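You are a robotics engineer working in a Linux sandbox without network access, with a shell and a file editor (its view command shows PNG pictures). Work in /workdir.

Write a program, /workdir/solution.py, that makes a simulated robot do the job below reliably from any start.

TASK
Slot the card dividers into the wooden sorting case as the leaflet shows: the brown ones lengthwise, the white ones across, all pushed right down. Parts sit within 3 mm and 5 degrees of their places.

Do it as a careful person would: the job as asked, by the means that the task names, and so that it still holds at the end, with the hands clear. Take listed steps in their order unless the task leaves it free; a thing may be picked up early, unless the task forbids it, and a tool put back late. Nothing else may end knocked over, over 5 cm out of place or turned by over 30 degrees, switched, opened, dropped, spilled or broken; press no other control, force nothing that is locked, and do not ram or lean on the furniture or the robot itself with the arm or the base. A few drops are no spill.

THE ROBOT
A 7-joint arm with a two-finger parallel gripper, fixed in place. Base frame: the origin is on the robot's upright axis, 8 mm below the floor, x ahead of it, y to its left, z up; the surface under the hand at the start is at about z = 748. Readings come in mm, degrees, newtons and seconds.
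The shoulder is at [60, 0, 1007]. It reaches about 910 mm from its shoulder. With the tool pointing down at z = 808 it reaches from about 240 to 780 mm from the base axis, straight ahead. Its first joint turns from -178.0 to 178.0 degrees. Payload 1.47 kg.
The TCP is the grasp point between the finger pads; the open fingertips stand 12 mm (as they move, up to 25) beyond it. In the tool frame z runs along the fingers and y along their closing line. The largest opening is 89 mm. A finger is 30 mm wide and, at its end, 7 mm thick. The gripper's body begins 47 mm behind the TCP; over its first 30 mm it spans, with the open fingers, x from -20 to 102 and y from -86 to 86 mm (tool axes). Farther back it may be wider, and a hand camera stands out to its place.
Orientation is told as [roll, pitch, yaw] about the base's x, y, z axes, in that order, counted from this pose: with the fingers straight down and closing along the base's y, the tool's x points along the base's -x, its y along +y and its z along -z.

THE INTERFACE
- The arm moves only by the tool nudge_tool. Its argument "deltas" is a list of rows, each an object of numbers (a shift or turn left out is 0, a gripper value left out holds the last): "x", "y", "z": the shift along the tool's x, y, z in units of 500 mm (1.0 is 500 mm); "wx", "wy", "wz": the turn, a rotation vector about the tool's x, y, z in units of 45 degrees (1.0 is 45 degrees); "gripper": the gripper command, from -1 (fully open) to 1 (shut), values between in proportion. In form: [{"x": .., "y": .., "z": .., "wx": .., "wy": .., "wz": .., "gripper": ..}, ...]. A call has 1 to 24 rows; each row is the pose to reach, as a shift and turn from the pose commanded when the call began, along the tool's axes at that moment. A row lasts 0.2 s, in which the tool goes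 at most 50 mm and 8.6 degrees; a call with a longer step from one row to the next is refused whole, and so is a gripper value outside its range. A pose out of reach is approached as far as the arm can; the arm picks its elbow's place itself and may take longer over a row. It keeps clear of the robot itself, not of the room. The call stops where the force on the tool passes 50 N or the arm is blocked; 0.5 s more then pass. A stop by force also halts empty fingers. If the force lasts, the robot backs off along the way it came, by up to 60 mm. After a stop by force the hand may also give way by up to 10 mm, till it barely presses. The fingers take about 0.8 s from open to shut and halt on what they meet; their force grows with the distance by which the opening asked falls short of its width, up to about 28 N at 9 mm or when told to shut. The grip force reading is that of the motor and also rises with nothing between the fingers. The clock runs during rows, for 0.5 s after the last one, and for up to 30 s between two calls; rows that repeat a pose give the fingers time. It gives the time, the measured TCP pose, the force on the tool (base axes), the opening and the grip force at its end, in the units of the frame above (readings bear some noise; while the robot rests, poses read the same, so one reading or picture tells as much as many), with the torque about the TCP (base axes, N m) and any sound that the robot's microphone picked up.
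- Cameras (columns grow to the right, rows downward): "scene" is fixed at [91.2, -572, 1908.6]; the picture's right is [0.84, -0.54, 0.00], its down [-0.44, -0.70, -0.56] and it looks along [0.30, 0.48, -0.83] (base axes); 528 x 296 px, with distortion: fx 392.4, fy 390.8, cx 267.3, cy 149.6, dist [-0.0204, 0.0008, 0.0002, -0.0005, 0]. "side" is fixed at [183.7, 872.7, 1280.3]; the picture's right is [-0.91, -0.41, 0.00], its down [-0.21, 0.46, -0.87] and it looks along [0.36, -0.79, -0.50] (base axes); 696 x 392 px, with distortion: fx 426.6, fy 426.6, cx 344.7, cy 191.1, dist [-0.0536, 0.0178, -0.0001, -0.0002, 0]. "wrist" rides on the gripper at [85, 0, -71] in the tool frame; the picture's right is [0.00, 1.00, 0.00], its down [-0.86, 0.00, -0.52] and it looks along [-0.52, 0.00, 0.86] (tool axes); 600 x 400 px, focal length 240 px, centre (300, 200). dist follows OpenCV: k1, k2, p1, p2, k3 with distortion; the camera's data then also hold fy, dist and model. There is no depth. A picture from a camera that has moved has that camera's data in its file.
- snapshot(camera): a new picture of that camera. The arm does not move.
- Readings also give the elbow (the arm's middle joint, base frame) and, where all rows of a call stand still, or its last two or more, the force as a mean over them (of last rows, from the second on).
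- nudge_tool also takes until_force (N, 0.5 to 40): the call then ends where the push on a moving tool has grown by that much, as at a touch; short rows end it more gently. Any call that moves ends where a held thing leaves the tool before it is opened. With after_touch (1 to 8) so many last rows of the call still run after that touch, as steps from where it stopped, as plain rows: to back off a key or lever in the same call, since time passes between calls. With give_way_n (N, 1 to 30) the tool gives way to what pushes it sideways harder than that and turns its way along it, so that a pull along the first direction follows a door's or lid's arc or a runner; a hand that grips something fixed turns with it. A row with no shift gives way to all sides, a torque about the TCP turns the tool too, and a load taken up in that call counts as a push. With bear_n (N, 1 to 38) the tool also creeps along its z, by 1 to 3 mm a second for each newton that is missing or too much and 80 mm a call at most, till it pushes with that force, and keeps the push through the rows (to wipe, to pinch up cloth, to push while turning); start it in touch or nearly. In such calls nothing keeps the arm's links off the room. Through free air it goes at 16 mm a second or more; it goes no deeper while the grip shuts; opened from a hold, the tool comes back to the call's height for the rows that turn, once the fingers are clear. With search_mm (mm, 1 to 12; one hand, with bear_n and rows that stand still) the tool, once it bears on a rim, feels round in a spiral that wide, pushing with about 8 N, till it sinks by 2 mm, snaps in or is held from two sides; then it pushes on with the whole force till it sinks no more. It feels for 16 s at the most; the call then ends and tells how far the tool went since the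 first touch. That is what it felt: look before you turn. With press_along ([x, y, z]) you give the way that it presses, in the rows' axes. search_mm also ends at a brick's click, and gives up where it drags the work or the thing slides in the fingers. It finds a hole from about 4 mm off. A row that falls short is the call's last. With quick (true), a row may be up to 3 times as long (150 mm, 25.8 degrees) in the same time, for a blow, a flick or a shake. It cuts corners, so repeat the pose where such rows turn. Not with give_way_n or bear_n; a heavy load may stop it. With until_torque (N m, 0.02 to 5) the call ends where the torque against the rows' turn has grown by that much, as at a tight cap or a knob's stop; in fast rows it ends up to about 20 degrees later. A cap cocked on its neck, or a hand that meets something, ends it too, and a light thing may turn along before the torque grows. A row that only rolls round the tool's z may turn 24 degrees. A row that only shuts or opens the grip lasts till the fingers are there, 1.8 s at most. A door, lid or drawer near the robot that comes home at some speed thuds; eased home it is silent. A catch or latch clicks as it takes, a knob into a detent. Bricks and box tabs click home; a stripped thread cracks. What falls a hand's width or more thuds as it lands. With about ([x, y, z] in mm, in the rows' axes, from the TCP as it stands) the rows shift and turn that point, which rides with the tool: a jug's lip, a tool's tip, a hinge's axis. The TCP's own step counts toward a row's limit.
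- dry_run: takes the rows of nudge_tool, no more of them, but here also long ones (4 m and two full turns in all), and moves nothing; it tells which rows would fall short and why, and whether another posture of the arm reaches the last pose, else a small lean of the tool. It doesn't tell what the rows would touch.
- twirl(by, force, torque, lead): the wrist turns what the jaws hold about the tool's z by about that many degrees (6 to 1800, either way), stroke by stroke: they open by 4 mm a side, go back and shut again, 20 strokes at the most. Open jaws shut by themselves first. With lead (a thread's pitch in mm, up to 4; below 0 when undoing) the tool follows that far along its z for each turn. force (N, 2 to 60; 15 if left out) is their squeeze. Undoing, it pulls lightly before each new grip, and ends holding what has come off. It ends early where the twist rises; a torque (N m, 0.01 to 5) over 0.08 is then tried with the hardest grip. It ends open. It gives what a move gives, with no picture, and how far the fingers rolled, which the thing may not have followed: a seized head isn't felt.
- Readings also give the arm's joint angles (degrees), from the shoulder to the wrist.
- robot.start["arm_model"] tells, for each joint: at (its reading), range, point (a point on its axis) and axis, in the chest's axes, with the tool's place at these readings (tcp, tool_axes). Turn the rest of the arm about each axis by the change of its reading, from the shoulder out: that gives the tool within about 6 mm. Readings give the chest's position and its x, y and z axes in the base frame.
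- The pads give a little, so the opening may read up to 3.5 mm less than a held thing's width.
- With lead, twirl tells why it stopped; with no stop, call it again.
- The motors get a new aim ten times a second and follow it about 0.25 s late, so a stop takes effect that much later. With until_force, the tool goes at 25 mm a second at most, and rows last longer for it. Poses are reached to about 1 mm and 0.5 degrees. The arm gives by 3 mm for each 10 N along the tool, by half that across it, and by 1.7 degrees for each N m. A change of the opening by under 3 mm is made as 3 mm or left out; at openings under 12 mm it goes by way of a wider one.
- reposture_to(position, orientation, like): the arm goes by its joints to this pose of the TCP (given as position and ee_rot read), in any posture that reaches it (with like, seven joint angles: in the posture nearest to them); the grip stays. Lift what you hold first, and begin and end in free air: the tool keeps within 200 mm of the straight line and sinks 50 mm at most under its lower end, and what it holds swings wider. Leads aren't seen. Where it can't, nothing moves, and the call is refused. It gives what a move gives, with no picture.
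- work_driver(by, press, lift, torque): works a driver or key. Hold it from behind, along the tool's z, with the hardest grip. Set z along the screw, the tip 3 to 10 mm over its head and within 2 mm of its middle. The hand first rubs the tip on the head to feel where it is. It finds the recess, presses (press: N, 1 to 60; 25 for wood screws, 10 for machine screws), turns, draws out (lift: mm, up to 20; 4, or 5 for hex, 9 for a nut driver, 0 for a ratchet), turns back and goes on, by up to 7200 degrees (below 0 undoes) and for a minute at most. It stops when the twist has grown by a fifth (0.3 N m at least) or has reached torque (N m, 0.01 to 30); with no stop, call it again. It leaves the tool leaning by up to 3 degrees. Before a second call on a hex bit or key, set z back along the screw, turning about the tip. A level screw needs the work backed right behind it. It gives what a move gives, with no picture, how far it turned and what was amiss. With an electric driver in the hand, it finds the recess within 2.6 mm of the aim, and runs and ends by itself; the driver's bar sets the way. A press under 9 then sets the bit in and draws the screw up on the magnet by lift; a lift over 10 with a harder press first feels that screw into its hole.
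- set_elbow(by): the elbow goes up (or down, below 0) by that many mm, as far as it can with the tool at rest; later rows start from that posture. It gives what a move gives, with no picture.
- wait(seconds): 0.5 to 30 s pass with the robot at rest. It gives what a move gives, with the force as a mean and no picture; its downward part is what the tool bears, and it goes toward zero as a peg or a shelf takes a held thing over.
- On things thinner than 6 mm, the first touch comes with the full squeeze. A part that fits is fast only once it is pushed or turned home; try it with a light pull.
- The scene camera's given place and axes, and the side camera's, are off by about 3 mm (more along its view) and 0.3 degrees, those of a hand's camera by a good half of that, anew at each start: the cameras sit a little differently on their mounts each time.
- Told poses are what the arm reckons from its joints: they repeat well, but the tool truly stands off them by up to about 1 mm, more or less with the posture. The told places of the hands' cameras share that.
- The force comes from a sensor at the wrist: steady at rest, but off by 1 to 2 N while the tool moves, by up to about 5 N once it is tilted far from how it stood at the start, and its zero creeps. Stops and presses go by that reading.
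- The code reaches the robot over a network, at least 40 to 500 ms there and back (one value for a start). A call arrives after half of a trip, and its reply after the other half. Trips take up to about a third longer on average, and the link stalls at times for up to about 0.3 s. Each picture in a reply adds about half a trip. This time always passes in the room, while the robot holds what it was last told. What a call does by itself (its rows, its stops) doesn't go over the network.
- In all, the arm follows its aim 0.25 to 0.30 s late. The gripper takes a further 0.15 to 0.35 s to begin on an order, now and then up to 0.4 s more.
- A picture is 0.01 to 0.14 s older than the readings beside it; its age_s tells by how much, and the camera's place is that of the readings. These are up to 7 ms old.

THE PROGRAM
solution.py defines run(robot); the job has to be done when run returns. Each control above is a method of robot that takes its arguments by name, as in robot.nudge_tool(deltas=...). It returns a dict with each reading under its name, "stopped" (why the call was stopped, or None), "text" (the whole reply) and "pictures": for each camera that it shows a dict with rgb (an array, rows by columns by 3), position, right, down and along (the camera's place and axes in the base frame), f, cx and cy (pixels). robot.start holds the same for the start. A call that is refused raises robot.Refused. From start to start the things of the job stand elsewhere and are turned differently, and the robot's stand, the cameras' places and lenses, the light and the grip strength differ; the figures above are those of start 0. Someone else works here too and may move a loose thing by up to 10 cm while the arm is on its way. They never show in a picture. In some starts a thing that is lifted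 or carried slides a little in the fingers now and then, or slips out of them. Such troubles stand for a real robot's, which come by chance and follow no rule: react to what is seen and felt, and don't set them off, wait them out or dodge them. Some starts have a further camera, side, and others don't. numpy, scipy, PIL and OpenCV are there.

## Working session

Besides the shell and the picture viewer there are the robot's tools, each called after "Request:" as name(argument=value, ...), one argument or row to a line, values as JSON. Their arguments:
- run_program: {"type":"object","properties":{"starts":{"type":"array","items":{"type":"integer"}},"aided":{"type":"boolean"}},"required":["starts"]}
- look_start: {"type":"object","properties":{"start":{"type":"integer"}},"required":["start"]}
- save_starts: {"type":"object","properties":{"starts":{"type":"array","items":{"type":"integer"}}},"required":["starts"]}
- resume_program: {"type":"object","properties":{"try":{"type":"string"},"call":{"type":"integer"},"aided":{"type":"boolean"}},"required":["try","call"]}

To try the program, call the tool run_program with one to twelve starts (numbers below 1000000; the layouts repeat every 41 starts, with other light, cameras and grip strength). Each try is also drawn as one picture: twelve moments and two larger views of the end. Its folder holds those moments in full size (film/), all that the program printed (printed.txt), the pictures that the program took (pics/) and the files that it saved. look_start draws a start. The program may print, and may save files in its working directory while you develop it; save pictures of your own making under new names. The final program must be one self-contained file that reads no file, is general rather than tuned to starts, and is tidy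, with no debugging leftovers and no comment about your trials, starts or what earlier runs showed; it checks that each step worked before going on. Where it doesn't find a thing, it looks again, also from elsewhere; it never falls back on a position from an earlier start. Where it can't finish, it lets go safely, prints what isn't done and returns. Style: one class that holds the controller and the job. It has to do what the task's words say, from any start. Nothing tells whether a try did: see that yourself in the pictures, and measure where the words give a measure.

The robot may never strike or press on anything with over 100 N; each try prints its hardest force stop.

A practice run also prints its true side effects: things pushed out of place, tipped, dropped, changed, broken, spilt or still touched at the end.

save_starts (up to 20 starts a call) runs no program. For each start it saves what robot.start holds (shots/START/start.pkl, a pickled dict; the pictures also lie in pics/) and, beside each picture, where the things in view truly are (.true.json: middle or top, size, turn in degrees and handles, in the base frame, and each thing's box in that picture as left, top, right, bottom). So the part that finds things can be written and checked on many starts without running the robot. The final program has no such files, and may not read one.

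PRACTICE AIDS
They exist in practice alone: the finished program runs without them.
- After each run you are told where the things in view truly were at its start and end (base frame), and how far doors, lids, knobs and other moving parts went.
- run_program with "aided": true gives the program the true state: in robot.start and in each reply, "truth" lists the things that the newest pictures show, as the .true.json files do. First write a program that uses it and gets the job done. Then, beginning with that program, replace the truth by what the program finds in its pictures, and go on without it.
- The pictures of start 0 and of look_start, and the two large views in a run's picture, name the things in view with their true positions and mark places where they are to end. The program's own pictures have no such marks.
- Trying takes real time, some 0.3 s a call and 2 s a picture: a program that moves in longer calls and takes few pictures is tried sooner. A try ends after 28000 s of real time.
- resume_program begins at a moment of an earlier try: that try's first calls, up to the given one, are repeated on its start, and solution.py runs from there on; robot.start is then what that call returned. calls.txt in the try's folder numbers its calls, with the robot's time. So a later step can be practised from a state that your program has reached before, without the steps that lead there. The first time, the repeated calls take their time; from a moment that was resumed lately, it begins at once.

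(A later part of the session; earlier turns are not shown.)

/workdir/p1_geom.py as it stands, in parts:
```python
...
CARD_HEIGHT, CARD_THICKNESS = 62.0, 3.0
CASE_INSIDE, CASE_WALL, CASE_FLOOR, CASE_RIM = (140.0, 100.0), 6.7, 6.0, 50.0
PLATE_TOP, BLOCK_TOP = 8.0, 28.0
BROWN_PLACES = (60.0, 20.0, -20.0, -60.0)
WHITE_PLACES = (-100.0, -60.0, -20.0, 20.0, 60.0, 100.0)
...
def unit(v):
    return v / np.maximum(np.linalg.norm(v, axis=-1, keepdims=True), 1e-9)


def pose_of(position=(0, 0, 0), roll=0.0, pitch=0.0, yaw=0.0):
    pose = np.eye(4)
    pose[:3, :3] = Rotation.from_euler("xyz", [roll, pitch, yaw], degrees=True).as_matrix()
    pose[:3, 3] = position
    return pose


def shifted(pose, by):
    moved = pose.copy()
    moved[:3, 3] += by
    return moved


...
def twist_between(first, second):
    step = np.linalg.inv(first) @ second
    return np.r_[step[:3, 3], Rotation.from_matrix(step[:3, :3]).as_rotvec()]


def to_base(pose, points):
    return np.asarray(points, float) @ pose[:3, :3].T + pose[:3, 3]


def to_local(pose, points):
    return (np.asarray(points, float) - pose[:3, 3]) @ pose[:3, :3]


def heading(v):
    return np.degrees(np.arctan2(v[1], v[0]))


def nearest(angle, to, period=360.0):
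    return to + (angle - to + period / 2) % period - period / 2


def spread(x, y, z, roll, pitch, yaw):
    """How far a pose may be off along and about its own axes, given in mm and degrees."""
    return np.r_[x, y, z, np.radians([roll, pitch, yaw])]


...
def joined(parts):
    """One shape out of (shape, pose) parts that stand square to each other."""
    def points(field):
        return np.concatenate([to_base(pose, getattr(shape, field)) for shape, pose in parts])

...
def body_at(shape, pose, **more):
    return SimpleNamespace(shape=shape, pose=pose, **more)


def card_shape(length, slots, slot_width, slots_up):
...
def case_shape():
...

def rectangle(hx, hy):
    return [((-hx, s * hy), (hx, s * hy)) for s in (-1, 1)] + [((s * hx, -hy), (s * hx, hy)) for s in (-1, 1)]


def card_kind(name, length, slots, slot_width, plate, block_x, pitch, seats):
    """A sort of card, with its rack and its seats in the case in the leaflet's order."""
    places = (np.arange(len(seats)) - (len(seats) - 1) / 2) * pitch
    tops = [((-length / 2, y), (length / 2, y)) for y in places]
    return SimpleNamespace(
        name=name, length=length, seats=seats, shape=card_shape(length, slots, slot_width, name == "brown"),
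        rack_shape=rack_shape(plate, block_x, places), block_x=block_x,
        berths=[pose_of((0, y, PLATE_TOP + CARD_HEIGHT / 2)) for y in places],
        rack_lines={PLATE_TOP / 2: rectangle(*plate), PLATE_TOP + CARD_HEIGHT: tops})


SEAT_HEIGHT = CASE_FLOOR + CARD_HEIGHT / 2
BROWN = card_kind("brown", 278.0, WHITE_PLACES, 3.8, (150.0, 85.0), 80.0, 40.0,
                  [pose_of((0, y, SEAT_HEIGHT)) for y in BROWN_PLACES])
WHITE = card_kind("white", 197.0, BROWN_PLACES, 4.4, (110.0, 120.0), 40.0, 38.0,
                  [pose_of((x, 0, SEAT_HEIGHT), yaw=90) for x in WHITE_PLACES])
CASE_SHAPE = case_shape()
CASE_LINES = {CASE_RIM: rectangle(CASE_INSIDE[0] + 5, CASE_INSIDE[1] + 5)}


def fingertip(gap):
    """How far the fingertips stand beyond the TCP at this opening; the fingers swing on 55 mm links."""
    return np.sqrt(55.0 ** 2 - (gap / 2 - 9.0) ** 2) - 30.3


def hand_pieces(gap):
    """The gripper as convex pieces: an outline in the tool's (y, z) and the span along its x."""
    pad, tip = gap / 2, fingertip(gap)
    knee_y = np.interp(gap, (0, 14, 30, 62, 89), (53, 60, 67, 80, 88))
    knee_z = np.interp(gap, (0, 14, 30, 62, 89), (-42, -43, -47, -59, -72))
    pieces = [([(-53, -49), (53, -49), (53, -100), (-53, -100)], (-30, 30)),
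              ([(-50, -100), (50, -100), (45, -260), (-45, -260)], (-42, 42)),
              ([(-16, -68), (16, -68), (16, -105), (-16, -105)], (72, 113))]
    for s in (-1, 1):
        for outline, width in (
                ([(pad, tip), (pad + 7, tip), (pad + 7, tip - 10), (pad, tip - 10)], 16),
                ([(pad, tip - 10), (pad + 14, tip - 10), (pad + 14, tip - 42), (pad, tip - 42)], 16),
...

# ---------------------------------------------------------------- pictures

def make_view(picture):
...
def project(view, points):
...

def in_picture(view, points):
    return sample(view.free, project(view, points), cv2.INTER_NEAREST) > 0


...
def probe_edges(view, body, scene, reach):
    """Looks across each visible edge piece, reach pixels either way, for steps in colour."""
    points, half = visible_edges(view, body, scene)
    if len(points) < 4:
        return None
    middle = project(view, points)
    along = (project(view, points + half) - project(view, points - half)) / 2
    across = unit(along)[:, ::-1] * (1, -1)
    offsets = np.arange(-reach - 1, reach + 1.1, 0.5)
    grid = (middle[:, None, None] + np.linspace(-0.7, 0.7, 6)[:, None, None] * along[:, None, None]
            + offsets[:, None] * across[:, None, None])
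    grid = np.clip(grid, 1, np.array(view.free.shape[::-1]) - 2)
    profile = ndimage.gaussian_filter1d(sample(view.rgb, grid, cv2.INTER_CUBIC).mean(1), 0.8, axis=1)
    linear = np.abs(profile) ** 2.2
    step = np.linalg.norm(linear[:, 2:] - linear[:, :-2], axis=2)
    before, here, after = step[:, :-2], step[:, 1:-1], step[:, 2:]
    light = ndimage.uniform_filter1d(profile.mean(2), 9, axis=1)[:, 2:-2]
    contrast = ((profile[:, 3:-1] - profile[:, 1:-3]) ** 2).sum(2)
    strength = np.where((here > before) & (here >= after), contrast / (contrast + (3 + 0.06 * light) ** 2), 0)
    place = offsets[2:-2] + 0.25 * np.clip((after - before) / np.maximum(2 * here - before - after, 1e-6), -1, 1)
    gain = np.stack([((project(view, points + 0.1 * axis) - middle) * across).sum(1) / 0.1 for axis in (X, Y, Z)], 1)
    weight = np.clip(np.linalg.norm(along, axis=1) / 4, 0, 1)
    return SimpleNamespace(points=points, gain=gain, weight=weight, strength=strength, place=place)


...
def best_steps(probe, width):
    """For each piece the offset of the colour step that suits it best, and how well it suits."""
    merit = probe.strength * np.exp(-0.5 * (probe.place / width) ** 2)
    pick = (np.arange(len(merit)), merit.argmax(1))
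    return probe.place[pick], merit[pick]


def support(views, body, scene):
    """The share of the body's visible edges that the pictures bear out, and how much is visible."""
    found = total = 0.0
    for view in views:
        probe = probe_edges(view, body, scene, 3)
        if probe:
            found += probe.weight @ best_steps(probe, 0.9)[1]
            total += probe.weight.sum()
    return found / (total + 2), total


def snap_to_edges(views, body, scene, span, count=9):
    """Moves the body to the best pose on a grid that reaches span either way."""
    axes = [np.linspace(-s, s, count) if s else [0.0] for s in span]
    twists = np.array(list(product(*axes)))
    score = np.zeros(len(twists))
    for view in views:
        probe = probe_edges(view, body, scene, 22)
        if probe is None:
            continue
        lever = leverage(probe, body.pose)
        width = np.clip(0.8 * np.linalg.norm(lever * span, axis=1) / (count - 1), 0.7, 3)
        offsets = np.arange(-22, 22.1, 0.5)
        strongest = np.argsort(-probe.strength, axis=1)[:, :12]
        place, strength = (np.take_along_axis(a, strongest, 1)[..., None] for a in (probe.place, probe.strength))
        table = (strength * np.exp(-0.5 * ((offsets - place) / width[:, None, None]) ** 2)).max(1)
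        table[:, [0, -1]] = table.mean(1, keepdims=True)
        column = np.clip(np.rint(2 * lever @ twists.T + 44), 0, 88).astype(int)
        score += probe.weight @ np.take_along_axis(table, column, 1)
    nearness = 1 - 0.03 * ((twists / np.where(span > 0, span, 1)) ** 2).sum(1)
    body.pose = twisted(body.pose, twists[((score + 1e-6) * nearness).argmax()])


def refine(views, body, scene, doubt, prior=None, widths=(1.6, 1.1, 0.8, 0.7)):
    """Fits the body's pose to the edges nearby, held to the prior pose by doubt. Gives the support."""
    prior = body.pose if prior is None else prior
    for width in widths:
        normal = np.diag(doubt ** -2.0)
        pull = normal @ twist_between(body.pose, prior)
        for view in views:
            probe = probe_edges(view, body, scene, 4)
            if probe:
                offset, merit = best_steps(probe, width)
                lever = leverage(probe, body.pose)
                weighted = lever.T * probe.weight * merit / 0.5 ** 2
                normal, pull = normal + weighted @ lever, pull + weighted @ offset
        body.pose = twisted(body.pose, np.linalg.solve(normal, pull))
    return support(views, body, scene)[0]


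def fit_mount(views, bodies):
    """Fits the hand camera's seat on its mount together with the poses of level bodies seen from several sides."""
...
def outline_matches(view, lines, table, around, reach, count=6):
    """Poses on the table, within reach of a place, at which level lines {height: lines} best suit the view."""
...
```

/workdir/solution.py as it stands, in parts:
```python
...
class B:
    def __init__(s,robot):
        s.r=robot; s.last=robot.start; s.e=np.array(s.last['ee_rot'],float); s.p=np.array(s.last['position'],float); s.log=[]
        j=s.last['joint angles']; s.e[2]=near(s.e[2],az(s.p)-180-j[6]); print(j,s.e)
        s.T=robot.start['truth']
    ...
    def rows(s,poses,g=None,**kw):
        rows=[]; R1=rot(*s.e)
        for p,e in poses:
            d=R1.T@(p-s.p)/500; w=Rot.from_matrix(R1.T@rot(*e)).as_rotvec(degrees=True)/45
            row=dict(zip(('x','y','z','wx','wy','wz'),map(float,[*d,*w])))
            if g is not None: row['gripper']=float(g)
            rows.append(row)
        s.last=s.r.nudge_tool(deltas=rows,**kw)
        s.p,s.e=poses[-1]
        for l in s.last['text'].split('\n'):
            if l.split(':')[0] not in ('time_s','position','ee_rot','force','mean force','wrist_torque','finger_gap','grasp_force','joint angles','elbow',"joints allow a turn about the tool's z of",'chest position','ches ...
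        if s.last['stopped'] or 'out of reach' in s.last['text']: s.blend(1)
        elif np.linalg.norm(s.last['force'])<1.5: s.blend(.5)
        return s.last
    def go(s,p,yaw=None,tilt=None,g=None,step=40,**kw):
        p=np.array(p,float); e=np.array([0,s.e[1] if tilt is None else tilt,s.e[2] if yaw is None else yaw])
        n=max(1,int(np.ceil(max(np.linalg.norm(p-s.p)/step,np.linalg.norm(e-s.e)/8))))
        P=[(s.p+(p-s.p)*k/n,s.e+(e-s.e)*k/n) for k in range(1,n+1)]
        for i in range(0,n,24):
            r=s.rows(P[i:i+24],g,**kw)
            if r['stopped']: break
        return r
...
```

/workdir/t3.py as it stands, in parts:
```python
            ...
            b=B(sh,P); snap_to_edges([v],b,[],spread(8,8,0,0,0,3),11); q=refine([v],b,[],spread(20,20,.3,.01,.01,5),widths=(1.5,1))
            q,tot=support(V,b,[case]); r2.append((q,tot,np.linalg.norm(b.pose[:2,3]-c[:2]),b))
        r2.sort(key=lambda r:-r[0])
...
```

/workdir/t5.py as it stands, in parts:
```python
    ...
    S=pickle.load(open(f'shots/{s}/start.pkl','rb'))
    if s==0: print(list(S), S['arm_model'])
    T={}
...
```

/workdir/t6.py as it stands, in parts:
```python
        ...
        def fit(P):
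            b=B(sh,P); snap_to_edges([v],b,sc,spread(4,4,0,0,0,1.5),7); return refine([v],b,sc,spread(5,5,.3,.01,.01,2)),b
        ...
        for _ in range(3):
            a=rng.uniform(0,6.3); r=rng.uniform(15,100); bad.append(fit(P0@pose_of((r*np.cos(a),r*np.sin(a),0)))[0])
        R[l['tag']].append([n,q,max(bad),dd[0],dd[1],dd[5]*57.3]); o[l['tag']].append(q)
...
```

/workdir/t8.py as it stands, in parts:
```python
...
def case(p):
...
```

```bash
cd /workdir && python3 - <<'EOF'
s=open('p1_geom.py').read()
s=s.replace('100.0), 6.7,','100.0), 6.3,')
s=s.replace("return SimpleNamespace(points=points, gain=gain,","return SimpleNamespace(points=points, half=half, gain=gain,")
a=s.index('def support'); b=s.index('def snap_to_edges')
s=s[:a]+'''def support(views, body, scene):
    """The share of the body's visible edges that the pictures bear out; lengthwise and other edges count alike."""
    found, total = np.zeros(2), np.zeros(2)
    for view in views:
        probe = probe_edges(view, body, scene, 3)
        if probe:
            lengthwise = np.abs(unit(probe.half) @ body.pose[:3, 0]) > 0.9
            found += np.bincount(lengthwise, probe.weight * best_steps(probe, 0.9)[1], 2)
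            total += np.bincount(lengthwise, probe.weight, 2)
    overall = found.sum() / (total.sum() + 2)
    return np.sqrt(np.prod((found + 3 * overall) / (total + 3)))


'''+s[b:]
s=s.replace("return support(views, body, scene)[0]","return support(views, body, scene)")
open('p1_geom.py','w').write(s)
s=open('t3.py').read().replace('q,tot=support(V,b,[case])','q,tot=support(V,b,[case]),0'); open('t3.py','w').write(s)
s=open('t6.py').read().replace("bad.append(fit(P0@pose_of((r*np.cos(a),r*np.sin(a),0)))[0])","qq,bb=fit(P0@pose_of((r*np.cos(a),r*np.sin(a),0))); bad.append(qq*(np.linalg.norm(bb.pose[:3,3]-P0[:3,3])>4))").replace("a=rng.uniform(0,6.3)","a=rng.integers(4)*np.pi/2"); open('t6.py','w').write(s)
EOF
export OMP_NUM_THREADS=1 OPENBLAS_NUM_THREADS=1; python3 t3.py | grep long | cut -c1-100; python3 t6.py | tail -20
```

```text
    long good [0.82 0.   0.6  0.  ] bad [  0.67   0.    39.5    0.66   0.   120.86]
    long good [0.8 0.  0.8 0. ] bad [  0.68   0.    40.31   0.51   0.   117.31]
    long good [0.8 0. ] bad [  0.61   0.    41.16   0.36   0.   565.72]
    long good [0.79 0.  ] bad [  0.62   0.    39.59   0.42   0.   567.31]
    long good [0.86 0.   0.85 0.  ] bad [ 0.73  0.   39.92  0.72  0.   40.14]
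    long good [0.77 0.  ] bad [  0.65   0.    79.99   0.37   0.   533.01]
    long good [0.8 0. ] bad [  0.67   0.    39.33   0.42   0.   558.88]
    long good [0.87 0.  ] bad [ 0.75  0.   39.3   0.68  0.   40.54]
    long good [0.84 0.  ] bad [  0.51   0.    76.6    0.41   0.   576.13]
    long good [0.82 0.   0.81 0.  ] bad [  0.67   0.    39.61   0.53   0.   530.76]
    long good [0.8  0.   0.75 0.  ] bad [  0.49   0.   541.37   0.48   0.   542.12]
    long good [0.73 0.  ] bad [ 0.61  0.   41.2   0.56  0.   39.04]
    long good [0.88 0.   0.87 0.  ] bad [ 0.73  0.   39.86  0.68  0.   40.89]
    long good [0.83 0.  ] bad [  0.64   0.    40.81   0.43   0.   568.95]
    long good [0.83 0.   0.82 0.  ] bad [ 0.62  0.   81.28  0.51  0.   82.21]
    long good [0.83 0.   0.66 0.  ] bad [ 0.72  0.   80.9   0.6   0.   37.77]
pre 0 true [0.77 0.81] bad [0.6  0.73] d [0.41 0.24 0.04] [0.66 0.48 0.07]
pre 1 true [0.76 0.81] bad [0.48 0.58] d [0.61 0.5  0.16] [1.07 1.06 0.29]
pre 2 true [0.73 0.79] bad [0.45 0.53] d [0.66 0.46 0.23] [0.95 0.86 0.36]
pre 3 true [0.75 0.78] bad [0.43 0.51] d [0.66 0.5  0.26] [1.13 0.89 0.47]
pre 4 true [0.8  0.83] bad [0.49 0.77] d [0.42 0.21 0.05] [0.94 0.39 0.09]
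pre 5 true [0.78 0.82] bad [0.59 0.79] d [0.5  0.44 0.05] [1.1  0.91 0.1 ]
pre 6 true [0.76 0.8 ] bad [0.46 0.66] d [0.56 0.51 0.08] [1.26 1.08 0.14]
pre 7 true [0.75 0.78] bad [0.56 0.64] d [0.43 0.51 0.12] [1.04 1.22 0.22]
pre 8 true [0.75 0.76] bad [0.44 0.64] d [0.57 0.52 0.16] [1.4  1.39 0.39]
pre 9 true [0.75 0.78] bad [0.47 0.63] d [0.73 0.56 0.13] [1.93 1.05 0.27]
over 0 true [0.73 0.78] bad [0.31 0.46] d [0.57 0.23 0.04] [1.16 0.73 0.08]
over 1 true [0.75 0.8 ] bad [0.43 0.53] d [0.45 0.37 0.09] [1.31 0.99 0.2 ]
over 2 true [0.77 0.81] bad [0.43 0.6 ] d [0.79 0.52 0.12] [1.46 0.91 0.25]
over 3 true [0.7  0.79] bad [0.55 0.75] d [0.8  0.53 0.15] [1.72 1.13 0.36]
over 4 true [0.68 0.72] bad [0.56 0.68] d [1.19 0.37 0.16] [2.65 1.03 0.44]
over 5 true [0.71 0.75] bad [0.52 0.62] d [1.08 0.39 0.14] [2.35 0.73 0.31]
over 6 true [0.72 0.76] bad [0.51 0.63] d [1.15 0.5  0.14] [2.52 0.89 0.35]
over 7 true [0.73 0.76] bad [0.46 0.63] d [1.46 0.52 0.18] [3.02 0.99 0.42]
over 8 true [0.75 0.78] bad [0.55 0.71] d [1.13 0.65 0.16] [2.52 1.29 0.47]
over 9 true [0.76 0.78] bad [0.53 0.69] d [1.19 0.59 0.18] [2.85 1.19 0.43]
```

```bash
cd /workdir && python3 - <<'EOF'
s=open('p1_geom.py').read()
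a=s.index('def rectangle'); b=s.index('# ---------------------------------------------------------------- pictures')
s=s[:a]+'''def rectangle(hx, hy):
    return [((-hx, s * hy), (hx, s * hy)) for s in (-1, 1)] + [((s * hx, -hy), (s * hx, hy)) for s in (-1, 1)]


def card_kind(name, length, slots, slot_width, plate, block_x, pitch, seats):
    """A sort of card, with its rack, its berths in that rack and its seats in the case in the leaflet's order."""
    places = (np.arange(len(seats)) - (len(seats) - 1) / 2) * pitch
    return SimpleNamespace(
        name=name, length=length, seats=seats, shape=card_shape(length, slots, slot_width, name == "brown"),
        rack_shape=rack_shape(plate, block_x, places), rack_lines={PLATE_TOP / 2: rectangle(*plate)}, pitch=pitch,
        berths=[pose_of((0, y, PLATE_TOP + CARD_HEIGHT / 2)) for y in places])


SEAT_HEIGHT = CASE_FLOOR + CARD_HEIGHT / 2
BROWN = card_kind("brown", 278.0, WHITE_PLACES, 3.8, (149.7, 84.7), 80.0, 40.0,
                  [pose_of((0, y, SEAT_HEIGHT)) for y in BROWN_PLACES])
WHITE = card_kind("white", 197.0, BROWN_PLACES, 4.4, (109.7, 119.7), 40.0, 38.0,
                  [pose_of((x, 0, SEAT_HEIGHT), yaw=90) for x in WHITE_PLACES])
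CASE_SHAPE = case_shape()
CASE_LINES = {CASE_RIM: rectangle(CASE_INSIDE[0] + 5, CASE_INSIDE[1] + 5)}


def make_holder(name, bare, bare_lines, pitch, cards):
    """The case or a rack, as one body with the (kind, place) cards that stand in it."""
    return stocked(body_at(bare, None, name=name, bare=bare, bare_lines=bare_lines, pitch=pitch), cards)


def stocked(holder, cards):
    holder.cards = cards
    holder.shape = joined([(holder.bare, np.eye(4))] + [(kind.shape, place) for kind, place in cards])
    holder.lines = dict(holder.bare_lines)
    for kind, place in cards:
        ends = to_base(place, np.outer((-0.5, 0.5), kind.length * X))
        holder.lines.setdefault(place[2, 3] + CARD_HEIGHT / 2, []).append(ends[:, :2])
    return holder


# ---------------------------------------------------------------- the hand
# Its frame sits at the TCP, with y along the closing line, z up the fingers and the camera towards -x.

def fingertip(gap):
    """How far the fingertips stand beyond the TCP at this opening; the fingers swing on 55 mm links."""
    return np.sqrt(55.0 ** 2 - (gap / 2 - 9.0) ** 2) - 30.3


def finger_pieces(gap):
    """The fingers as convex pieces: an outline in the hand's (y, z) and the span along its x."""
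    pad, tip = gap / 2, -fingertip(gap)
    knee_y = np.interp(gap, (0, 14, 30, 62, 89), (53, 60, 67, 80, 88))
    knee_z = np.interp(gap, (0, 14, 30, 62, 89), (42, 43, 47, 59, 72))
    pieces = [([(pad, tip), (pad + 7, tip), (pad + 7, tip + 10), (pad, tip + 10)], 16),
              ([(pad, tip + 10), (pad + 14, tip + 10), (pad + 14, tip + 42), (pad, tip + 42)], 16),
              ([(pad + 2, tip + 42), (pad + 15, tip + 42), (pad + 30, tip + 58), (pad + 6, 52)], 16),
              ([(pad + 15, tip + 52), (knee_y, knee_z), (knee_y - 6, knee_z + 14), (pad + 15, tip + 66)], 10)]
    return [([(s * y, z) for y, z in outline], (-width, width)) for s in (-1, 1) for outline, width in pieces]


PALM_PIECES = [([(-53, 49), (53, 49), (53, 100), (-53, 100)], (-30, 30)),
               ([(-50, 100), (50, 100), (45, 260), (-45, 260)], (-42, 42)),
               ([(-16, 68), (16, 68), (16, 105), (-16, 105)], (-113, -72))]


'''+s[b:]
open('p1_geom.py','w').write(s)
EOF
cat > p2_job.py <<'EOF'


# ---------------------------------------------------------------- the job

TABLE_GUESS = 742.0
FULL_OPENING, NARROW_OPENING = 89.0, 14.0
REACH = 641.0           # from the shoulder to the wrist's middle, a little short of full stretch
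GRIP_HEIGHT = 6.0       # of the TCP over a card's middle: a deep grip keeps a card that slides
CARRY_HEIGHT = 170.0    # of the TCP over the table
OVERVIEW_HEIGHT = 330.0
TOUCH_FORCE = 4.5


class DividerJob:
    """Drives the arm, keeps track of the case, the racks and the card in work, and does the job."""

    def __init__(self, robot):
        start = robot.start
        self.robot, self.reading = robot, start
        self.shoulder = np.add(start["chest position"], start["arm_model"]["point"][0])
        self.aim = np.r_[start["position"], start["ee_rot"]].astype(float)
        self.aim[5] = nearest(self.aim[5], self.facing(self.aim[:3]) - start["joint angles"][6])
        self.camera = np.linalg.inv(self.hand()) @ make_view(start["pictures"]["wrist"]).told
        self.mount = np.eye(4)
        self.table = TABLE_GUESS
        self.case = make_holder("case", CASE_SHAPE, CASE_LINES, 40.0, [])
        self.racks = {kind.name: make_holder(f"{kind.name} rack", kind.rack_shape, kind.rack_lines, kind.pitch,
                                             [(kind, berth) for berth in kind.berths]) for kind in (BROWN, WHITE)}
        self.card = None    # the card that has left its rack and is not seated yet
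        self.held = None    # its pose in the hand's frame while the fingers have it

    # ------------------------------------------------------------ moving

    def hand(self):
        return pose_of(self.aim[:3], *self.aim[3:])

    def facing(self, position):
        """The yaw at which the last joint stands in the middle of its range, with the camera on the far side."""
        return heading(position - self.shoulder) - 180

    def reachable(self, hand):
        to_wrist = hand[:3, 3] + 247 * hand[:3, 2] - self.shoulder
        along = to_wrist @ hand[:3, 2]
        return np.hypot(along, np.linalg.norm(to_wrist - along * hand[:3, 2]) - 76) < REACH

    def within_reach(self, hand):
        """The pose, drawn in towards the robot as far as the arm's length asks."""
        inward = unit((self.shoulder - hand[:3, 3]) * (1, 1, 0))
        poses = (shifted(hand, inward * by) for by in range(0, 600, 2))
        return next(filter(self.reachable, poses), hand)

    def at_height(self, pose, height):
        return shifted(pose, (self.table + height - pose[2, 3]) * Z)

    def camera_outward(self, pose):
        """Of a pose and its half turn about z, the one with x towards the robot."""
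        return pose if pose[:3, 0] @ ((self.shoulder - pose[:3, 3]) * (1, 1, 0)) >= 0 else pose @ pose_of(yaw=180)

    def send(self, aims, opening=None, **options):
        """Runs one call through these aims. False where it ended early."""
        rows = []
        for aim in aims:
            twist = twist_between(self.hand(), pose_of(aim[:3], *aim[3:]))
            twist /= np.outer((500, np.pi / 4), (-1, 1, -1)).ravel()
            rows.append(dict(zip(("x", "y", "z", "wx", "wy", "wz"), twist.tolist())))
            if opening is not None:
                rows[-1]["gripper"] = float(1 - 2 * opening / FULL_OPENING)
        self.reading = self.robot.nudge_tool(deltas=rows, **options)
        measured = np.r_[self.reading["position"], nearest(np.array(self.reading["ee_rot"]), aims[len(aims) // 2][3:])]
        done = not self.reading["stopped"] and "out of reach" not in self.reading["text"]
        trust = 1.0 if not done else 0.5 if np.linalg.norm(self.reading["force"]) < 1.5 else 0.0
        self.aim = aims[-1] + trust * (measured - aims[-1])
        return done

    def move(self, hand, opening=None, step=40.0, **options):
        """Goes straight to the pose, step mm a row. False where it fell short."""
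        goal = np.r_[hand[:3, 3], Rotation.from_matrix(hand[:3, :3]).as_euler("xyz", degrees=True)]
        goal[5] = nearest(goal[5], self.facing(goal[:3]))
        way = np.abs(goal - self.aim)
        count = int(max(np.linalg.norm(way[:3]) / step, way[3:].sum() / 8)) + 1
        aims = np.linspace(self.aim, goal, count + 1)[1:]
        return all(self.send(part, opening, **options) for part in np.array_split(aims, (count + 23) // 24))

    def feel(self, hand, step=5.0, force=TOUCH_FORCE):
        """Goes slowly to the pose and stops at a touch. True where it got there untouched."""
        return self.move(hand, step=step, until_force=force)

    def set_opening(self, opening):
        self.send([self.aim], opening)

    def rise(self, height=CARRY_HEIGHT):
        """Goes straight up to that height over the table, drawing in only where the arm is too short."""
        for level, step in ((min(height, 125.0), 15.0), (height, 40.0)):
            if self.aim[2] < self.table + level - 3:
                self.move(self.within_reach(self.at_height(self.hand(), level)), step=step)

    def holds_card(self):
        if self.reading["finger_gap"] < 1.2:
            self.held = None
        return self.held is not None

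    # ------------------------------------------------------------ seeing

    def holders(self):
        return [holder for holder in (self.case, *self.racks.values()) if holder.pose is not None]

    def scene(self, but=None):
        loose = [self.card] if self.card and self.card.pose is not None and self.held is None else []
        return [body for body in self.holders() + loose if body is not but]

    def look(self):
        """A view from the hand's camera, with the fingers blanked out."""
        self.send([self.aim])
        view = make_view(self.robot.snapshot(camera="wrist")["pictures"]["wrist"])
        view.pose = view.told @ self.mount
        view.hand = view.told @ np.linalg.inv(self.camera)
        view.free[int(view.centre[1] + 0.72 * view.focal[1]):] = 0
        for outline, span in finger_pieces(self.reading["finger_gap"]):
            blank_out(view, to_base(view.hand, [(x, y, z) for x in span for y, z in outline]))
        if self.holds_card():
            self.fit_held_card(view)
        return view

    def look_at(self, spot, yaw, slant, distance):
        """A view of a spot from that distance, slanting by that many degrees along the yaw."""
        hand = pose_of(pitch=30 - slant, yaw=yaw)
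        eye = spot + distance * pose_of(pitch=-slant, yaw=yaw)[:3, 2]
        self.move(self.within_reach(shifted(hand, eye - to_base(hand, self.camera[:3, 3]))))
        return self.look()

    def overview(self, azimuth, radius):
        self.rise(OVERVIEW_HEIGHT)
        place = self.at_height(shifted(pose_of(self.shoulder, pitch=25, yaw=azimuth - 180),
                                       radius * pose_of(yaw=azimuth)[:3, 0]), OVERVIEW_HEIGHT)
        self.move(self.within_reach(place))
        return self.look()

    def search(self, holder, views, around, reach, rise=0.0):
        """The pose near a place that suits the holder best, and its support; rise is the doubt in its height."""
        others = self.scene(but=holder)

        def fitted(pose, seen_in, span):
            trial = body_at(holder.shape, pose)
            if any(np.linalg.norm((pose - other.pose)[:2, 3]) < 170 for other in self.holders() if other is not holder):
                return 0.0, pose
            snap_to_edges(seen_in, trial, others, spread(span, span, rise, 0, 0, span / 3), 7 if rise else 9)
            refine(seen_in, trial, others, spread(3, 3, rise + 0.05, 0.01, 0.01, 1), widths=(1.4, 0.9, 0.7))
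            return support(views, trial, others), trial.pose

        trials = [fitted(pose, [view], 7) for view in views
                  for pose in outline_matches(view, holder.lines, self.table, around, reach, 4)]
        if holder.pose is not None:
            score, pose = fitted(holder.pose, views, 4)
            trials.append((score + 0.03, pose))
        best = max(trials, key=lambda trial: trial[0], default=(0.0, None))
        for _ in range(4 if len(views) > 1 and best[0] else 0):
            steps = [fitted(best[1] @ pose_of(holder.pitch * way), views, 3) for way in (0 * X, X, -X, Y, -Y)]
            best = max(steps, key=lambda trial: trial[0])
            if best is steps[0]:
                break
        return best

    def find(self, holder, views, azimuth, rise=0.0):
        """Finds the holder in the views, adding further overviews until it shows."""
        further = [(azimuth + turn, radius) for radius in (470, 330) for turn in (40, -40, 0, 80, -80)]
        for extra in [None] + further:
            if extra:
                views.append(self.overview(np.clip(extra[0], -150, 150), extra[1]))
            around = self.shoulder + 550 * pose_of(yaw=extra[0] if extra else azimuth)[:3, 0]
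            score, pose = self.search(holder, views, around, 480, rise)
            if score > 0.62:
                holder.pose = pose
                return
        raise RuntimeError(f"the {holder.name} is nowhere to be seen")

    def survey(self):
        """Finds the case and the racks, and with them the table's height and the true seat of the hand's camera."""
        scene = make_view(self.robot.start["pictures"]["scene"]).pose
        azimuth = heading(scene[:3, 3] + scene[:3, 2] * (self.table - scene[2, 3]) / scene[2, 2] - self.shoulder)
        views = [self.overview(azimuth + turn, 500) for turn in (-20, 20, 0)]
        self.find(self.case, views, azimuth, rise=16)
        self.table = self.case.pose[2, 3]
        views += self.look_round(self.case)
        self.case.pose = self.search(self.case, views[-3:], self.case.pose[:3, 3], 130, rise=6)[1]
        self.mount = fit_mount(views, [self.case])
        self.table = self.case.pose[2, 3]
        for rack in self.racks.values():
            self.find(rack, views, azimuth)
        self.mount = fit_mount(views, self.holders())
        self.table = self.case.pose[2, 3]

    def look_round(self, body):
        """Three views from over the body, a quarter turn apart, with the fingers straight down."""
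        self.rise()
        views = []
        middle = nearest(heading(body.pose[:3, 0]), self.facing(body.pose[:3, 3]), 90)
        for turn in sorted((-90, 0, 90), reverse=bool(self.aim[5] > middle)):
            hand = pose_of(body.pose[:3, 3], yaw=middle + turn) @ pose_of((15, 0, 0))
            self.move(self.within_reach(self.at_height(hand, CARRY_HEIGHT + abs(turn) / 3)))
            views.append(self.look())
        return views

    def track(self, holder, view):
        """Brings the holder's pose up to date, looking again where it has been moved. True where it has stayed."""
        before = holder.pose
        score, pose = self.search(holder, [view], before[:3, 3], 130)
        if score > 0.65 and np.linalg.norm((pose - before)[:3, 3]) < 5:
            holder.pose = pose
            return True
        views = self.look_round(holder)
        holder.pose = None
        self.find(holder, views, heading(before[:3, 3] - self.shoulder))
        if holder.pose[:3, 0] @ before[:3, 0] < 0:
            holder.pose = holder.pose @ pose_of(yaw=180)
        return False

    def fit_held_card(self, view):
        """Reads from its top edge how the card sits in the fingers, then blanks it out of the view."""
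        top = [(x, y, CARD_HEIGHT / 2) for x in np.linspace(-0.5, 0.5, 60) * self.card.kind.length for y in (-2, 2)]
        blank_out(view, to_base(view.hand @ self.held, top))

    # ------------------------------------------------------------ cards

    def take_from_rack(self, kind, seat):
        """Grips the card of this kind that stands nearest to the case, and lifts it out."""
        rack = self.racks[kind.name]
        if not rack.cards:
            raise RuntimeError(f"no {kind.name} divider is left in its rack")
        berth = min((berth for _, berth in (rack.cards[0], rack.cards[-1])),
                    key=lambda place: np.linalg.norm((rack.pose @ place - self.case.pose)[:3, 3]))
        for _ in range(4):
            grip = self.choose_grip(kind, [rack.pose @ berth, self.case.pose @ seat])
            self.rise(135)
            self.move(self.within_reach(self.at_height(self.camera_outward(rack.pose @ berth) @ grip, 135)), 45)
            if not self.track(rack, self.look()):
                continue
            hand = self.camera_outward(rack.pose @ berth) @ grip
            self.move(self.at_height(hand, 112), NARROW_OPENING)
            self.set_opening(NARROW_OPENING)
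            if self.feel(hand):
                break
        else:
            raise RuntimeError(f"the fingers can't get down over a {kind.name} divider")
        self.set_opening(0)
        stocked(rack, [card for card in rack.cards if card[1] is not berth])
        self.card = body_at(kind.shape, self.camera_outward(rack.pose @ berth), kind=kind)
        self.held = np.linalg.inv(self.hand()) @ self.card.pose
        self.held[1, 3] = 0
        self.rise()

    def choose_grip(self, kind, places):
        """The hand's pose on an upright card: as straight and central as the arm's reach to the places allows."""
        options = [(0, 0), (0, 10), (0, 20), (40, 20), (40, 25), (48, 28)] if kind is BROWN else [(0, 0), (40, 0)]
        for offset, tilt in options:
            grip = pose_of((offset, 0, GRIP_HEIGHT + (12 if offset and kind is WHITE else 0)), pitch=tilt)
            if all(self.reachable(self.at_height(self.camera_outward(place) @ grip, 135)) for place in places[:1 if kind is WHITE else 2]):
                break
        return grip

    def hand_for(self, place):
        """The hand's pose that brings the held card to this place."""
        return self.camera_outward(place) @ np.linalg.inv(self.held)

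    def insert(self, seat):
        """Carries the held card to its seat, lowers it until it bottoms and lets go."""
        for _ in range(3):
            if not self.holds_card():
                return
            self.move(self.within_reach(self.at_height(self.hand_for(self.case.pose @ seat), CARRY_HEIGHT)))
            if not self.holds_card() or self.track(self.case, self.look()):
                break
        for along, across in ((0, 0), (1.2, 0), (-1.2, 0), (0, 1.5), (0, -1.5), (2.5, 0), (-2.5, 0)):
            if not self.holds_card():
                return
            goal = self.hand_for(self.case.pose @ seat @ pose_of((along, across, 0)))
            if along or across:
                self.move(shifted(self.hand(), 8 * Z))
                self.move(self.at_height(goal, self.aim[2] - self.table))
            else:
                self.feel(shifted(goal, (CARD_HEIGHT + 8) * Z))
            self.feel(shifted(goal, -6 * Z), step=3.3)
            short = self.aim[2] - goal[2, 3]
            self.note('insert', along, across, round(short, 1))
            if short < 25:
                break
        else:
            raise RuntimeError(f"a {self.card.kind.name} divider won't go into its slots")
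        self.set_opening(NARROW_OPENING)
        self.held, self.card.pose = None, self.case.pose @ seat
        self.rise(125)

    def fill(self, kind, seat):
        self.take_from_rack(kind, seat)
        self.insert(seat)
        if self.reading["finger_gap"] < 2:
            self.lost()
            raise RuntimeError("lost")
        stocked(self.case, self.case.cards + [(kind, seat)])
        self.card = None
        place = self.camera_outward(self.case.pose @ seat)
        self.move(self.within_reach(self.at_height(shifted(place, 60 * unit((self.case.pose @ (kind.seats[-1] - kind.seats[0]))[:3, 3])), CARRY_HEIGHT)), 45)
        self.track(self.case, self.look())

    def run(self):
        try:
            self.survey()
            for kind in (BROWN, WHITE):
                for seat in kind.seats:
                    self.fill(kind, seat)
            self.look_round(self.case)
        except RuntimeError as reason:
            print('NOT DONE', reason)


def run(robot):
    DividerJob(robot).run()
EOF
python3 - <<'EOF'
s=open('/workdir/p1_geom.py').read()
s=s.replace('''def in_picture(view''','''def blank_out(view, points):
    """Leaves the outline round these points out of the view."""
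    ahead = points[to_local(view.pose, points)[:, 2] > 8]
    if len(ahead) > 2:
        hull = cv2.convexHull(np.rint(project(view, ahead)).astype(np.int32))
        cv2.fillConvexPoly(view.free, hull, 0)
        cv2.polylines(view.free, [hull], True, 0, 9)


def in_picture(view''')
open('/workdir/p1_geom.py','w').write(s)
EOF
cat > p3_dev.py <<'EOF'


# ================= DEV HARNESS =================
import pickle, time, traceback
np.set_printoptions(suppress=True, linewidth=200, precision=2)
def ps(P): return np.r_[P[:3,3],Rotation.from_matrix(P[:3,:3]).as_euler('xyz',degrees=True)].round(1)
class Spy:
    def __init__(s, robot): s.r=robot; s.start=robot.start; s.Refused=robot.Refused; s.truth=robot.start.get('truth'); s.n=0; s.calls=0
    def __getattr__(s, name):
        f=getattr(s.r,name)
        def g(**kw):
            r=f(**kw); s.calls+=1
            if name=='snapshot': s.truth=r.get('truth'); s.n+=1
            elif r.get('stopped') and 'until_force' not in kw or 'out of reach' in r['text']: s.job.note('  >>',r.get('stopped'),'REACH' if 'out of reach' in r['text'] else '',r.get('position'),r.get('ee_rot'))
            return r
        return g
class Dev(DividerJob):
    def __init__(s, robot):
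        s.log=[]; s.out=open('dev.txt','w'); r=Spy(robot); r.job=s; super().__init__(r)
    def note(s,*a): print('%.0f c%d p%d'%(s.reading['time_s'],s.robot.calls,len(s.log)-1),*a,file=s.out,flush=True)
    def state(s):
        return dict(mount=s.mount,table=s.table,held=None if s.held is None else s.held.copy(),card=s.card and (s.card.kind.name,s.card.pose),aim=s.aim.copy(),
                    holders=[(h.pose,[(k.name,p) for k,p in h.cards]) for h in (s.case,*s.racks.values())],camera=s.camera,shoulder=s.shoulder)
    def look(s):
        import sys
        st=s.state(); v=super().look()
        s.log.append(dict(st,tag=sys._getframe(1).f_code.co_name,n=s.robot.n,truth=s.robot.truth,gap=s.reading['finger_gap'],hand=v.hand,calls=s.robot.calls))
        pickle.dump(s.log,open('log.pkl','wb'))
        if s.held is not None and s.robot.truth:
            c=(v.hand@s.held)[:3,3]; t=min(s.robot.truth,key=lambda t:np.linalg.norm(t['centre']-c))
            s.note('held',ps(s.held),'true',to_local(v.hand,t['centre']).round(1),t.get('tilt'))
        elif s.held is not None: s.note('held',ps(s.held))
        return v
    def search(s,holder,views,*a,**k):
        t0=time.process_time(); r=super().search(holder,views,*a,**k)
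        s.note('search',holder.name,len(views),round(r[0],2),'' if r[1] is None else ps(r[1]) if holder.pose is None else ps(np.linalg.inv(holder.pose)@r[1]),'%.1fs'%(time.process_time()-t0)); return r
    def lost(s):
        s.note('LOST',ps(s.hand())); spot=body_at(None,s.hand()); s.card.pose=None; s.set_opening(89); s.look_round(spot)
        s.overview(heading(s.aim[:3]-s.shoulder),np.linalg.norm((s.aim[:3]-s.shoulder)[:2])-60)
def run(robot):
    j=Dev(robot)
    try: j.run()
    except Exception: j.note(traceback.format_exc()); print('CRASH')
    j.note('END',len(j.case.cards))
EOF
cat > build.sh <<'EOF'
#!/bin/bash
cd /workdir; if [ "$1" = final ]; then cat p1_geom.py p2_job.py > solution.py; else cat p1_geom.py p2_job.py p3_dev.py $1 > solution.py; fi; python3 -c "import solution"
EOF
chmod +x build.sh; ./build.sh
```

```text
(no output)
```

Request:
run_program(
  starts=[0,5],
  aided=true,
)

```text
start 0: the program ran to its end; ended at 369 s after 222 calls; force stops 0; side effects: none; picture: runs/010_start0/film.png
truly, at the start (base frame, mm): wooden sorting case middle [501.0, 130.0, 773.0], turned -5.0 degrees; long divider middle [504.0, 484.0, 787.0], turned -5.0 degrees; long divider middle [500.0, 445.0, 787.0], turned -5.0 degrees; long divider middle [497.0, 405.0, 787.0], turned -5.0 degrees; long divider middle [494.0, 365.0, 787.0], turned -5.0 degrees; short divider middle [486.0, -79.0, 787.0], turned 11.0 degrees; short divider middle [494.0, -116.0, 787.0], turned 11.0 degrees; short divider middle [501.0, -153.0, 787.0], turned 11.0 degrees; short divider middle [509.0, -190.0, 787.0], turned 11.0 degrees; short divider middle [516.0, -228.0, 787.0], turned 11.0 degrees; short divider middle [524.0, -265.0, 787.0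], turned 11.0 degrees; long divider rack middle [499.0, 425.0, 762.0], turned -95.0 degrees; divider leaflet middle [805.0, 93.0, 881.0], turned -90.0 degrees
truly, at the end (base frame, mm): wooden sorting case middle [502.0, 130.0, 773.0], turned -5.0 degrees; long divider middle [508.0, 190.0, 785.0], turned -5.0 degrees; long divider middle [505.0, 150.0, 785.0], turned -5.0 degrees; long divider middle [501.0, 110.0, 785.0], turned -5.0 degrees; long divider middle [498.0, 70.0, 785.0], turned -5.0 degrees; short divider middle [603.0, 121.0, 785.0], turned 85.0 degrees; short divider middle [562.0, 125.0, 785.0], turned 85.0 degrees; short divider middle [523.0, 128.0, 785.0], turned 85.0 degrees; short divider middle [483.0, 131.0, 785.0], turned 85.0 degrees; short divider middle [444.0, 135.0, 785.0], turned 85.0 degrees; short divider middle [404.0, 138.0, 785.0], turned 85.0 degrees; divider leaflet middle [805.0, 93.0, 881.0], turned -90.0 degrees; long divider rack middle [499.0, 425.0, 762.0], turned -95.0 degrees; short divider rack middle [505.0, -171.0, 762.0], turned -79.0 degrees

start 5: the program ran to its end; ended at 134 s after 80 calls; force stops 0; side effects: none; picture: runs/010_start5/film.png
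truly, at the start (base frame, mm): wooden sorting case middle [465.0, 452.0, 765.0], turned -138.0 degrees; long divider middle [245.0, 721.0, 779.0], turned 51.0 degrees; long divider middle [276.0, 696.0, 779.0], turned 51.0 degrees; long divider middle [307.0, 671.0, 779.0], turned 51.0 degrees; long divider middle [338.0, 647.0, 779.0], turned 51.0 degrees; short divider middle [587.0, 301.0, 779.0], turned 37.0 degrees; short divider middle [610.0, 271.0, 779.0], turned 37.0 degrees; short divider middle [633.0, 241.0, 779.0], turned 37.0 degrees; short divider middle [656.0, 211.0, 779.0], turned 37.0 degrees; short divider middle [679.0, 181.0, 779.0], turned 37.0 degrees; short divider middle [703.0, 150.0, 779.0], turned 37.0 degrees
truly, at the end (base frame, mm): wooden sorting case middle [465.0, 452.0, 765.0], turned -138.0 degrees; long divider middle [245.0, 721.0, 779.0], turned 52.0 degrees; long divider middle [385.0, 567.0, 741.0], turned 42.0 degrees; long divider middle [452.0, 468.0, 777.0], turned 42.0 degrees; long divider middle [426.0, 498.0, 777.0], turned 42.0 degrees; short divider middle [587.0, 301.0, 779.0], turned 37.0 degrees; short divider middle [610.0, 271.0, 779.0], turned 37.0 degrees; short divider middle [633.0, 241.0, 779.0], turned 37.0 degrees; short divider middle [656.0, 211.0, 779.0], turned 37.0 degrees; short divider middle [679.0, 181.0, 779.0], turned 37.0 degrees; short divider middle [703.0, 150.0, 779.0], turned 37.0 degrees; long divider rack middle [292.0, 684.0, 754.0], turned -38.0 degrees
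NOT DONE lost
```

```bash
cd /workdir && cat runs/010_start0/dev.txt | cut -c1-130; cat runs/010_start5/dev.txt | cut -c1-130; ls runs/010_start5/pics | head -20
```

```text
15 c11 p2 search case 3 0.85 [503.  129.5 748.7   0.    0.  175.2] 1.6s
28 c20 p5 search case 3 0.73 [ 0.9  0.2 -0.3  0.   0.  -0. ] 1.3s
28 c20 p5 search brown rack 6 0.87 [499.2 423.7 749.1  -0.    0.  175.2] 3.8s
28 c20 p5 search white rack 6 0.88 [ 505.5 -171.5  749.3    0.     0.    11.4] 3.0s
42 c23 p6 search brown rack 1 0.88 [ 0.1 -0.2 -0.   0.   0.   0. ] 0.3s
55 c32 p7 held [-0.1  0.  -5.9  0.1  0.   0. ] true [ 0.4  0.1 -6.9] 0
55 c32 p7 search case 1 0.85 [-0.9  0.3  0.  -0.   0.   0. ] 0.1s
61 c34 p7 insert 0 0 41.0
66 c37 p7 insert 1.2 0 -0.3
72 c42 p8 search case 1 0.88 [ 0.9 -0.4 -0.   0.   0.   0. ] 0.2s
75 c45 p9 search brown rack 1 0.87 [-0.  -0.3  0.  -0.   0.   0. ] 0.3s
88 c54 p10 held [-0.1  0.  -6.1  0.1  0.2 -0.1] true [-0.1  0.4 -6.1] 0
88 c54 p10 search case 1 0.84 [-0.   0.1 -0.   0.   0.   0. ] 0.2s
97 c56 p10 insert 0 0 -0.5
102 c61 p11 search case 1 0.87 [-0.1 -0.1 -0.   0.   0.  -0.1] 0.3s
105 c64 p12 search brown rack 1 0.86 [ 0.3  0.1 -0.  -0.   0.  -0.1] 0.2s
118 c73 p13 held [ 0.5  0.  -5.9 -0.  -0.1  0.1] true [ 0.7 -0.  -6.7] 0
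118 c73 p13 search case 1 0.88 [0.  0.1 0.  0.  0.  0. ] 0.3s
127 c75 p13 insert 0 0 -0.4
132 c80 p14 search case 1 0.84 [-0.1 -0.3 -0.1 -0.   0.  -0.1] 0.3s
137 c83 p15 search brown rack 1 0.85 [-0.3  0.3 -0.  -0.   0.  -0.1] 0.2s
150 c92 p16 held [-0.1  0.  -6.1 -0.  -0.1  0.1] true [ 0.6 -0.3 -7.1] 0
150 c92 p16 search case 1 0.84 [-0.   0.3 -0.  -0.   0.   0. ] 0.3s
159 c94 p16 insert 0 0 -0.3
164 c99 p17 search case 1 0.87 [ 0.1 -0.1 -0.1 -0.   0.  -0.1] 0.4s
168 c102 p18 search white rack 1 0.91 [ 0.2 -0.4  0.  -0.  -0.   0.1] 0.3s
182 c111 p19 held [ 0.   0.  -5.8 -0.   0.1  0. ] true [-0.6 -0.7 -6.8] 0
182 c111 p19 search case 1 0.83 [-0.7  0.1 -0.  -0.   0.   0. ] 0.4s
192 c113 p19 insert 0 0 -0.4
196 c118 p20 search case 1 0.82 [-0.3 -0.   0.  -0.  -0.  -0. ] 0.4s
201 c121 p21 search white rack 1 0.91 [-0.2  0.  -0.1 -0.   0.  -0. ] 0.3s
214 c130 p22 held [ 0.2  0.  -5.9  0.   0.2  0.2] true [-0.6  0.1 -6.4] 0
214 c130 p22 search case 1 0.82 [ 0.1 -0.1 -0.1 -0.  -0.  -0. ] 0.4s
223 c132 p22 insert 0 0 -0.2
228 c137 p23 search case 1 0.83 [-0.2  0.1  0.1 -0.  -0.   0. ] 0.4s
232 c140 p24 search white rack 1 0.89 [-0.3  0.1 -0.  -0.  -0.   0. ] 0.3s
246 c149 p25 held [ 0.3  0.  -6.3  0.1 -0.   0. ] true [-0.5  0.2 -7.4] 0
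246 c149 p25 search case 1 0.84 [ 0.2  0.   0.  -0.  -0.  -0. ] 0.4s
255 c151 p25 insert 0 0 -0.3
261 c156 p26 search case 1 0.84 [-0.4 -0.1  0.  -0.  -0.  -0. ] 0.4s
265 c159 p27 search white rack 1 0.86 [ 0.2  0.1 -0.  -0.   0.  -0. ] 0.3s
279 c168 p28 held [ 0.1  0.  -6.1 -0.2  0.1  0. ] true [-0.2 -0.2 -7.2] 0
279 c168 p28 search case 1 0.83 [ 0.   0.1  0.  -0.  -0.  -0. ] 0.4s
288 c170 p28 insert 0 0 -0.0
294 c175 p29 search case 1 0.86 [-0.1 -0.2  0.  -0.  -0.   0. ] 0.4s
298 c178 p30 search white rack 1 0.84 [ 0.   0.1 -0.1 -0.   0.  -0. ] 0.2s
311 c187 p31 held [-0.4  0.  -6.  -0.1 -0.2  0. ] true [ -0.6  -0.5 -13.2] 0
311 c187 p31 search case 1 0.85 [ 0.   0.2  0.  -0.  -0.   0. ] 0.4s
320 c189 p31 insert 0 0 5.7
325 c194 p32 search case 1 0.88 [-0.2  0.   0.1  0.  -0.   0. ] 0.4s
329 c197 p33 search white rack 1 0.83 [-0.1 -0.3 -0.1 -0.  -0.  -0. ] 0.2s
343 c206 p34 held [ 0.2  0.  -6.3  0.1  0.1 -0.2] true [-0.1  0.  -7.7] 0
343 c206 p34 search case 1 0.87 [-0. -0. -0.  0. -0. -0.] 0.3s
352 c208 p34 insert 0 0 -0.0
358 c213 p35 search case 1 0.87 [-0.1  0.2  0.2  0.  -0.   0. ] 0.4s
369 c222 p38 END 10
12 c9 p2 search case 3 0.77 [466.1 454.  741.6  -0.   -0.   41.9] 1.7s
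25 c18 p5 search case 3 0.55 [-1.1 -0.1 -1.1  0.  -0.  -0.4] 1.2s
25 c18 p5 search brown rack 6 0.77 [290.9 684.4 740.2   0.   -0.   51.6] 3.9s
25 c18 p5 search white rack 6 0.8 [644.9 227.2 740.1  -0.   -0.   37.4] 3.1s
39 c21 p6 search brown rack 1 0.76 [ 0.   0.3 -0.1 -0.   0.   0.1] 0.3s
51 c30 p7 held [ 0.2  0.  -6.   0.1  0.  -0.1] true [ 1.1  0.8 -7.4] 0
51 c30 p7 search case 1 0.82 [ 0.9  0.3 -0.  -0.   0.   0. ] 0.2s
60 c32 p7 insert 0 0 0.1
66 c37 p8 search case 1 0.85 [ 0.2 -0.7  0.   0.   0.  -0. ] 0.2s
70 c40 p9 search brown rack 1 0.78 [ 0.  -0.3 -0.1 -0.   0.   0. ] 0.3s
83 c49 p10 held [ 1.   0.  -6.2 -0.1 -9.9 -0.1] true [ 1.4  0.5 -7.6] 0
83 c49 p10 search case 1 0.81 [-0.5  0.4  0.   0.   0.  -0. ] 0.2s
92 c51 p10 insert 0 0 -0.2
97 c56 p11 search case 1 0.83 [ 0.3 -0.1  0.  -0.  -0.   0. ] 0.2s
102 c59 p12 search brown rack 1 0.77 [-0.1  0.  -0.1  0.   0.   0. ] 0.2s
112 c66 p12   >> stopped in row 7: the held thing left the tool; the commanded pose is now the measured one  [418.8, 514.0, 910.6]
114 c66 p12 LOST [ 418.8  514.   910.6    0.    10.2 -135.3]
134 c80 p16 END 2
000_scene.json
000_scene.png
000_side.json
000_side.png
000_wrist.json
000_wrist.png
004_wrist.json
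004_wrist.png
007_wrist.json
007_wrist.png
011_wrist.json
011_wrist.png
015_wrist.json
015_wrist.png
018_wrist.json
018_wrist.png
022_wrist.json
022_wrist.png
026_wrist.json
026_wrist.png
```

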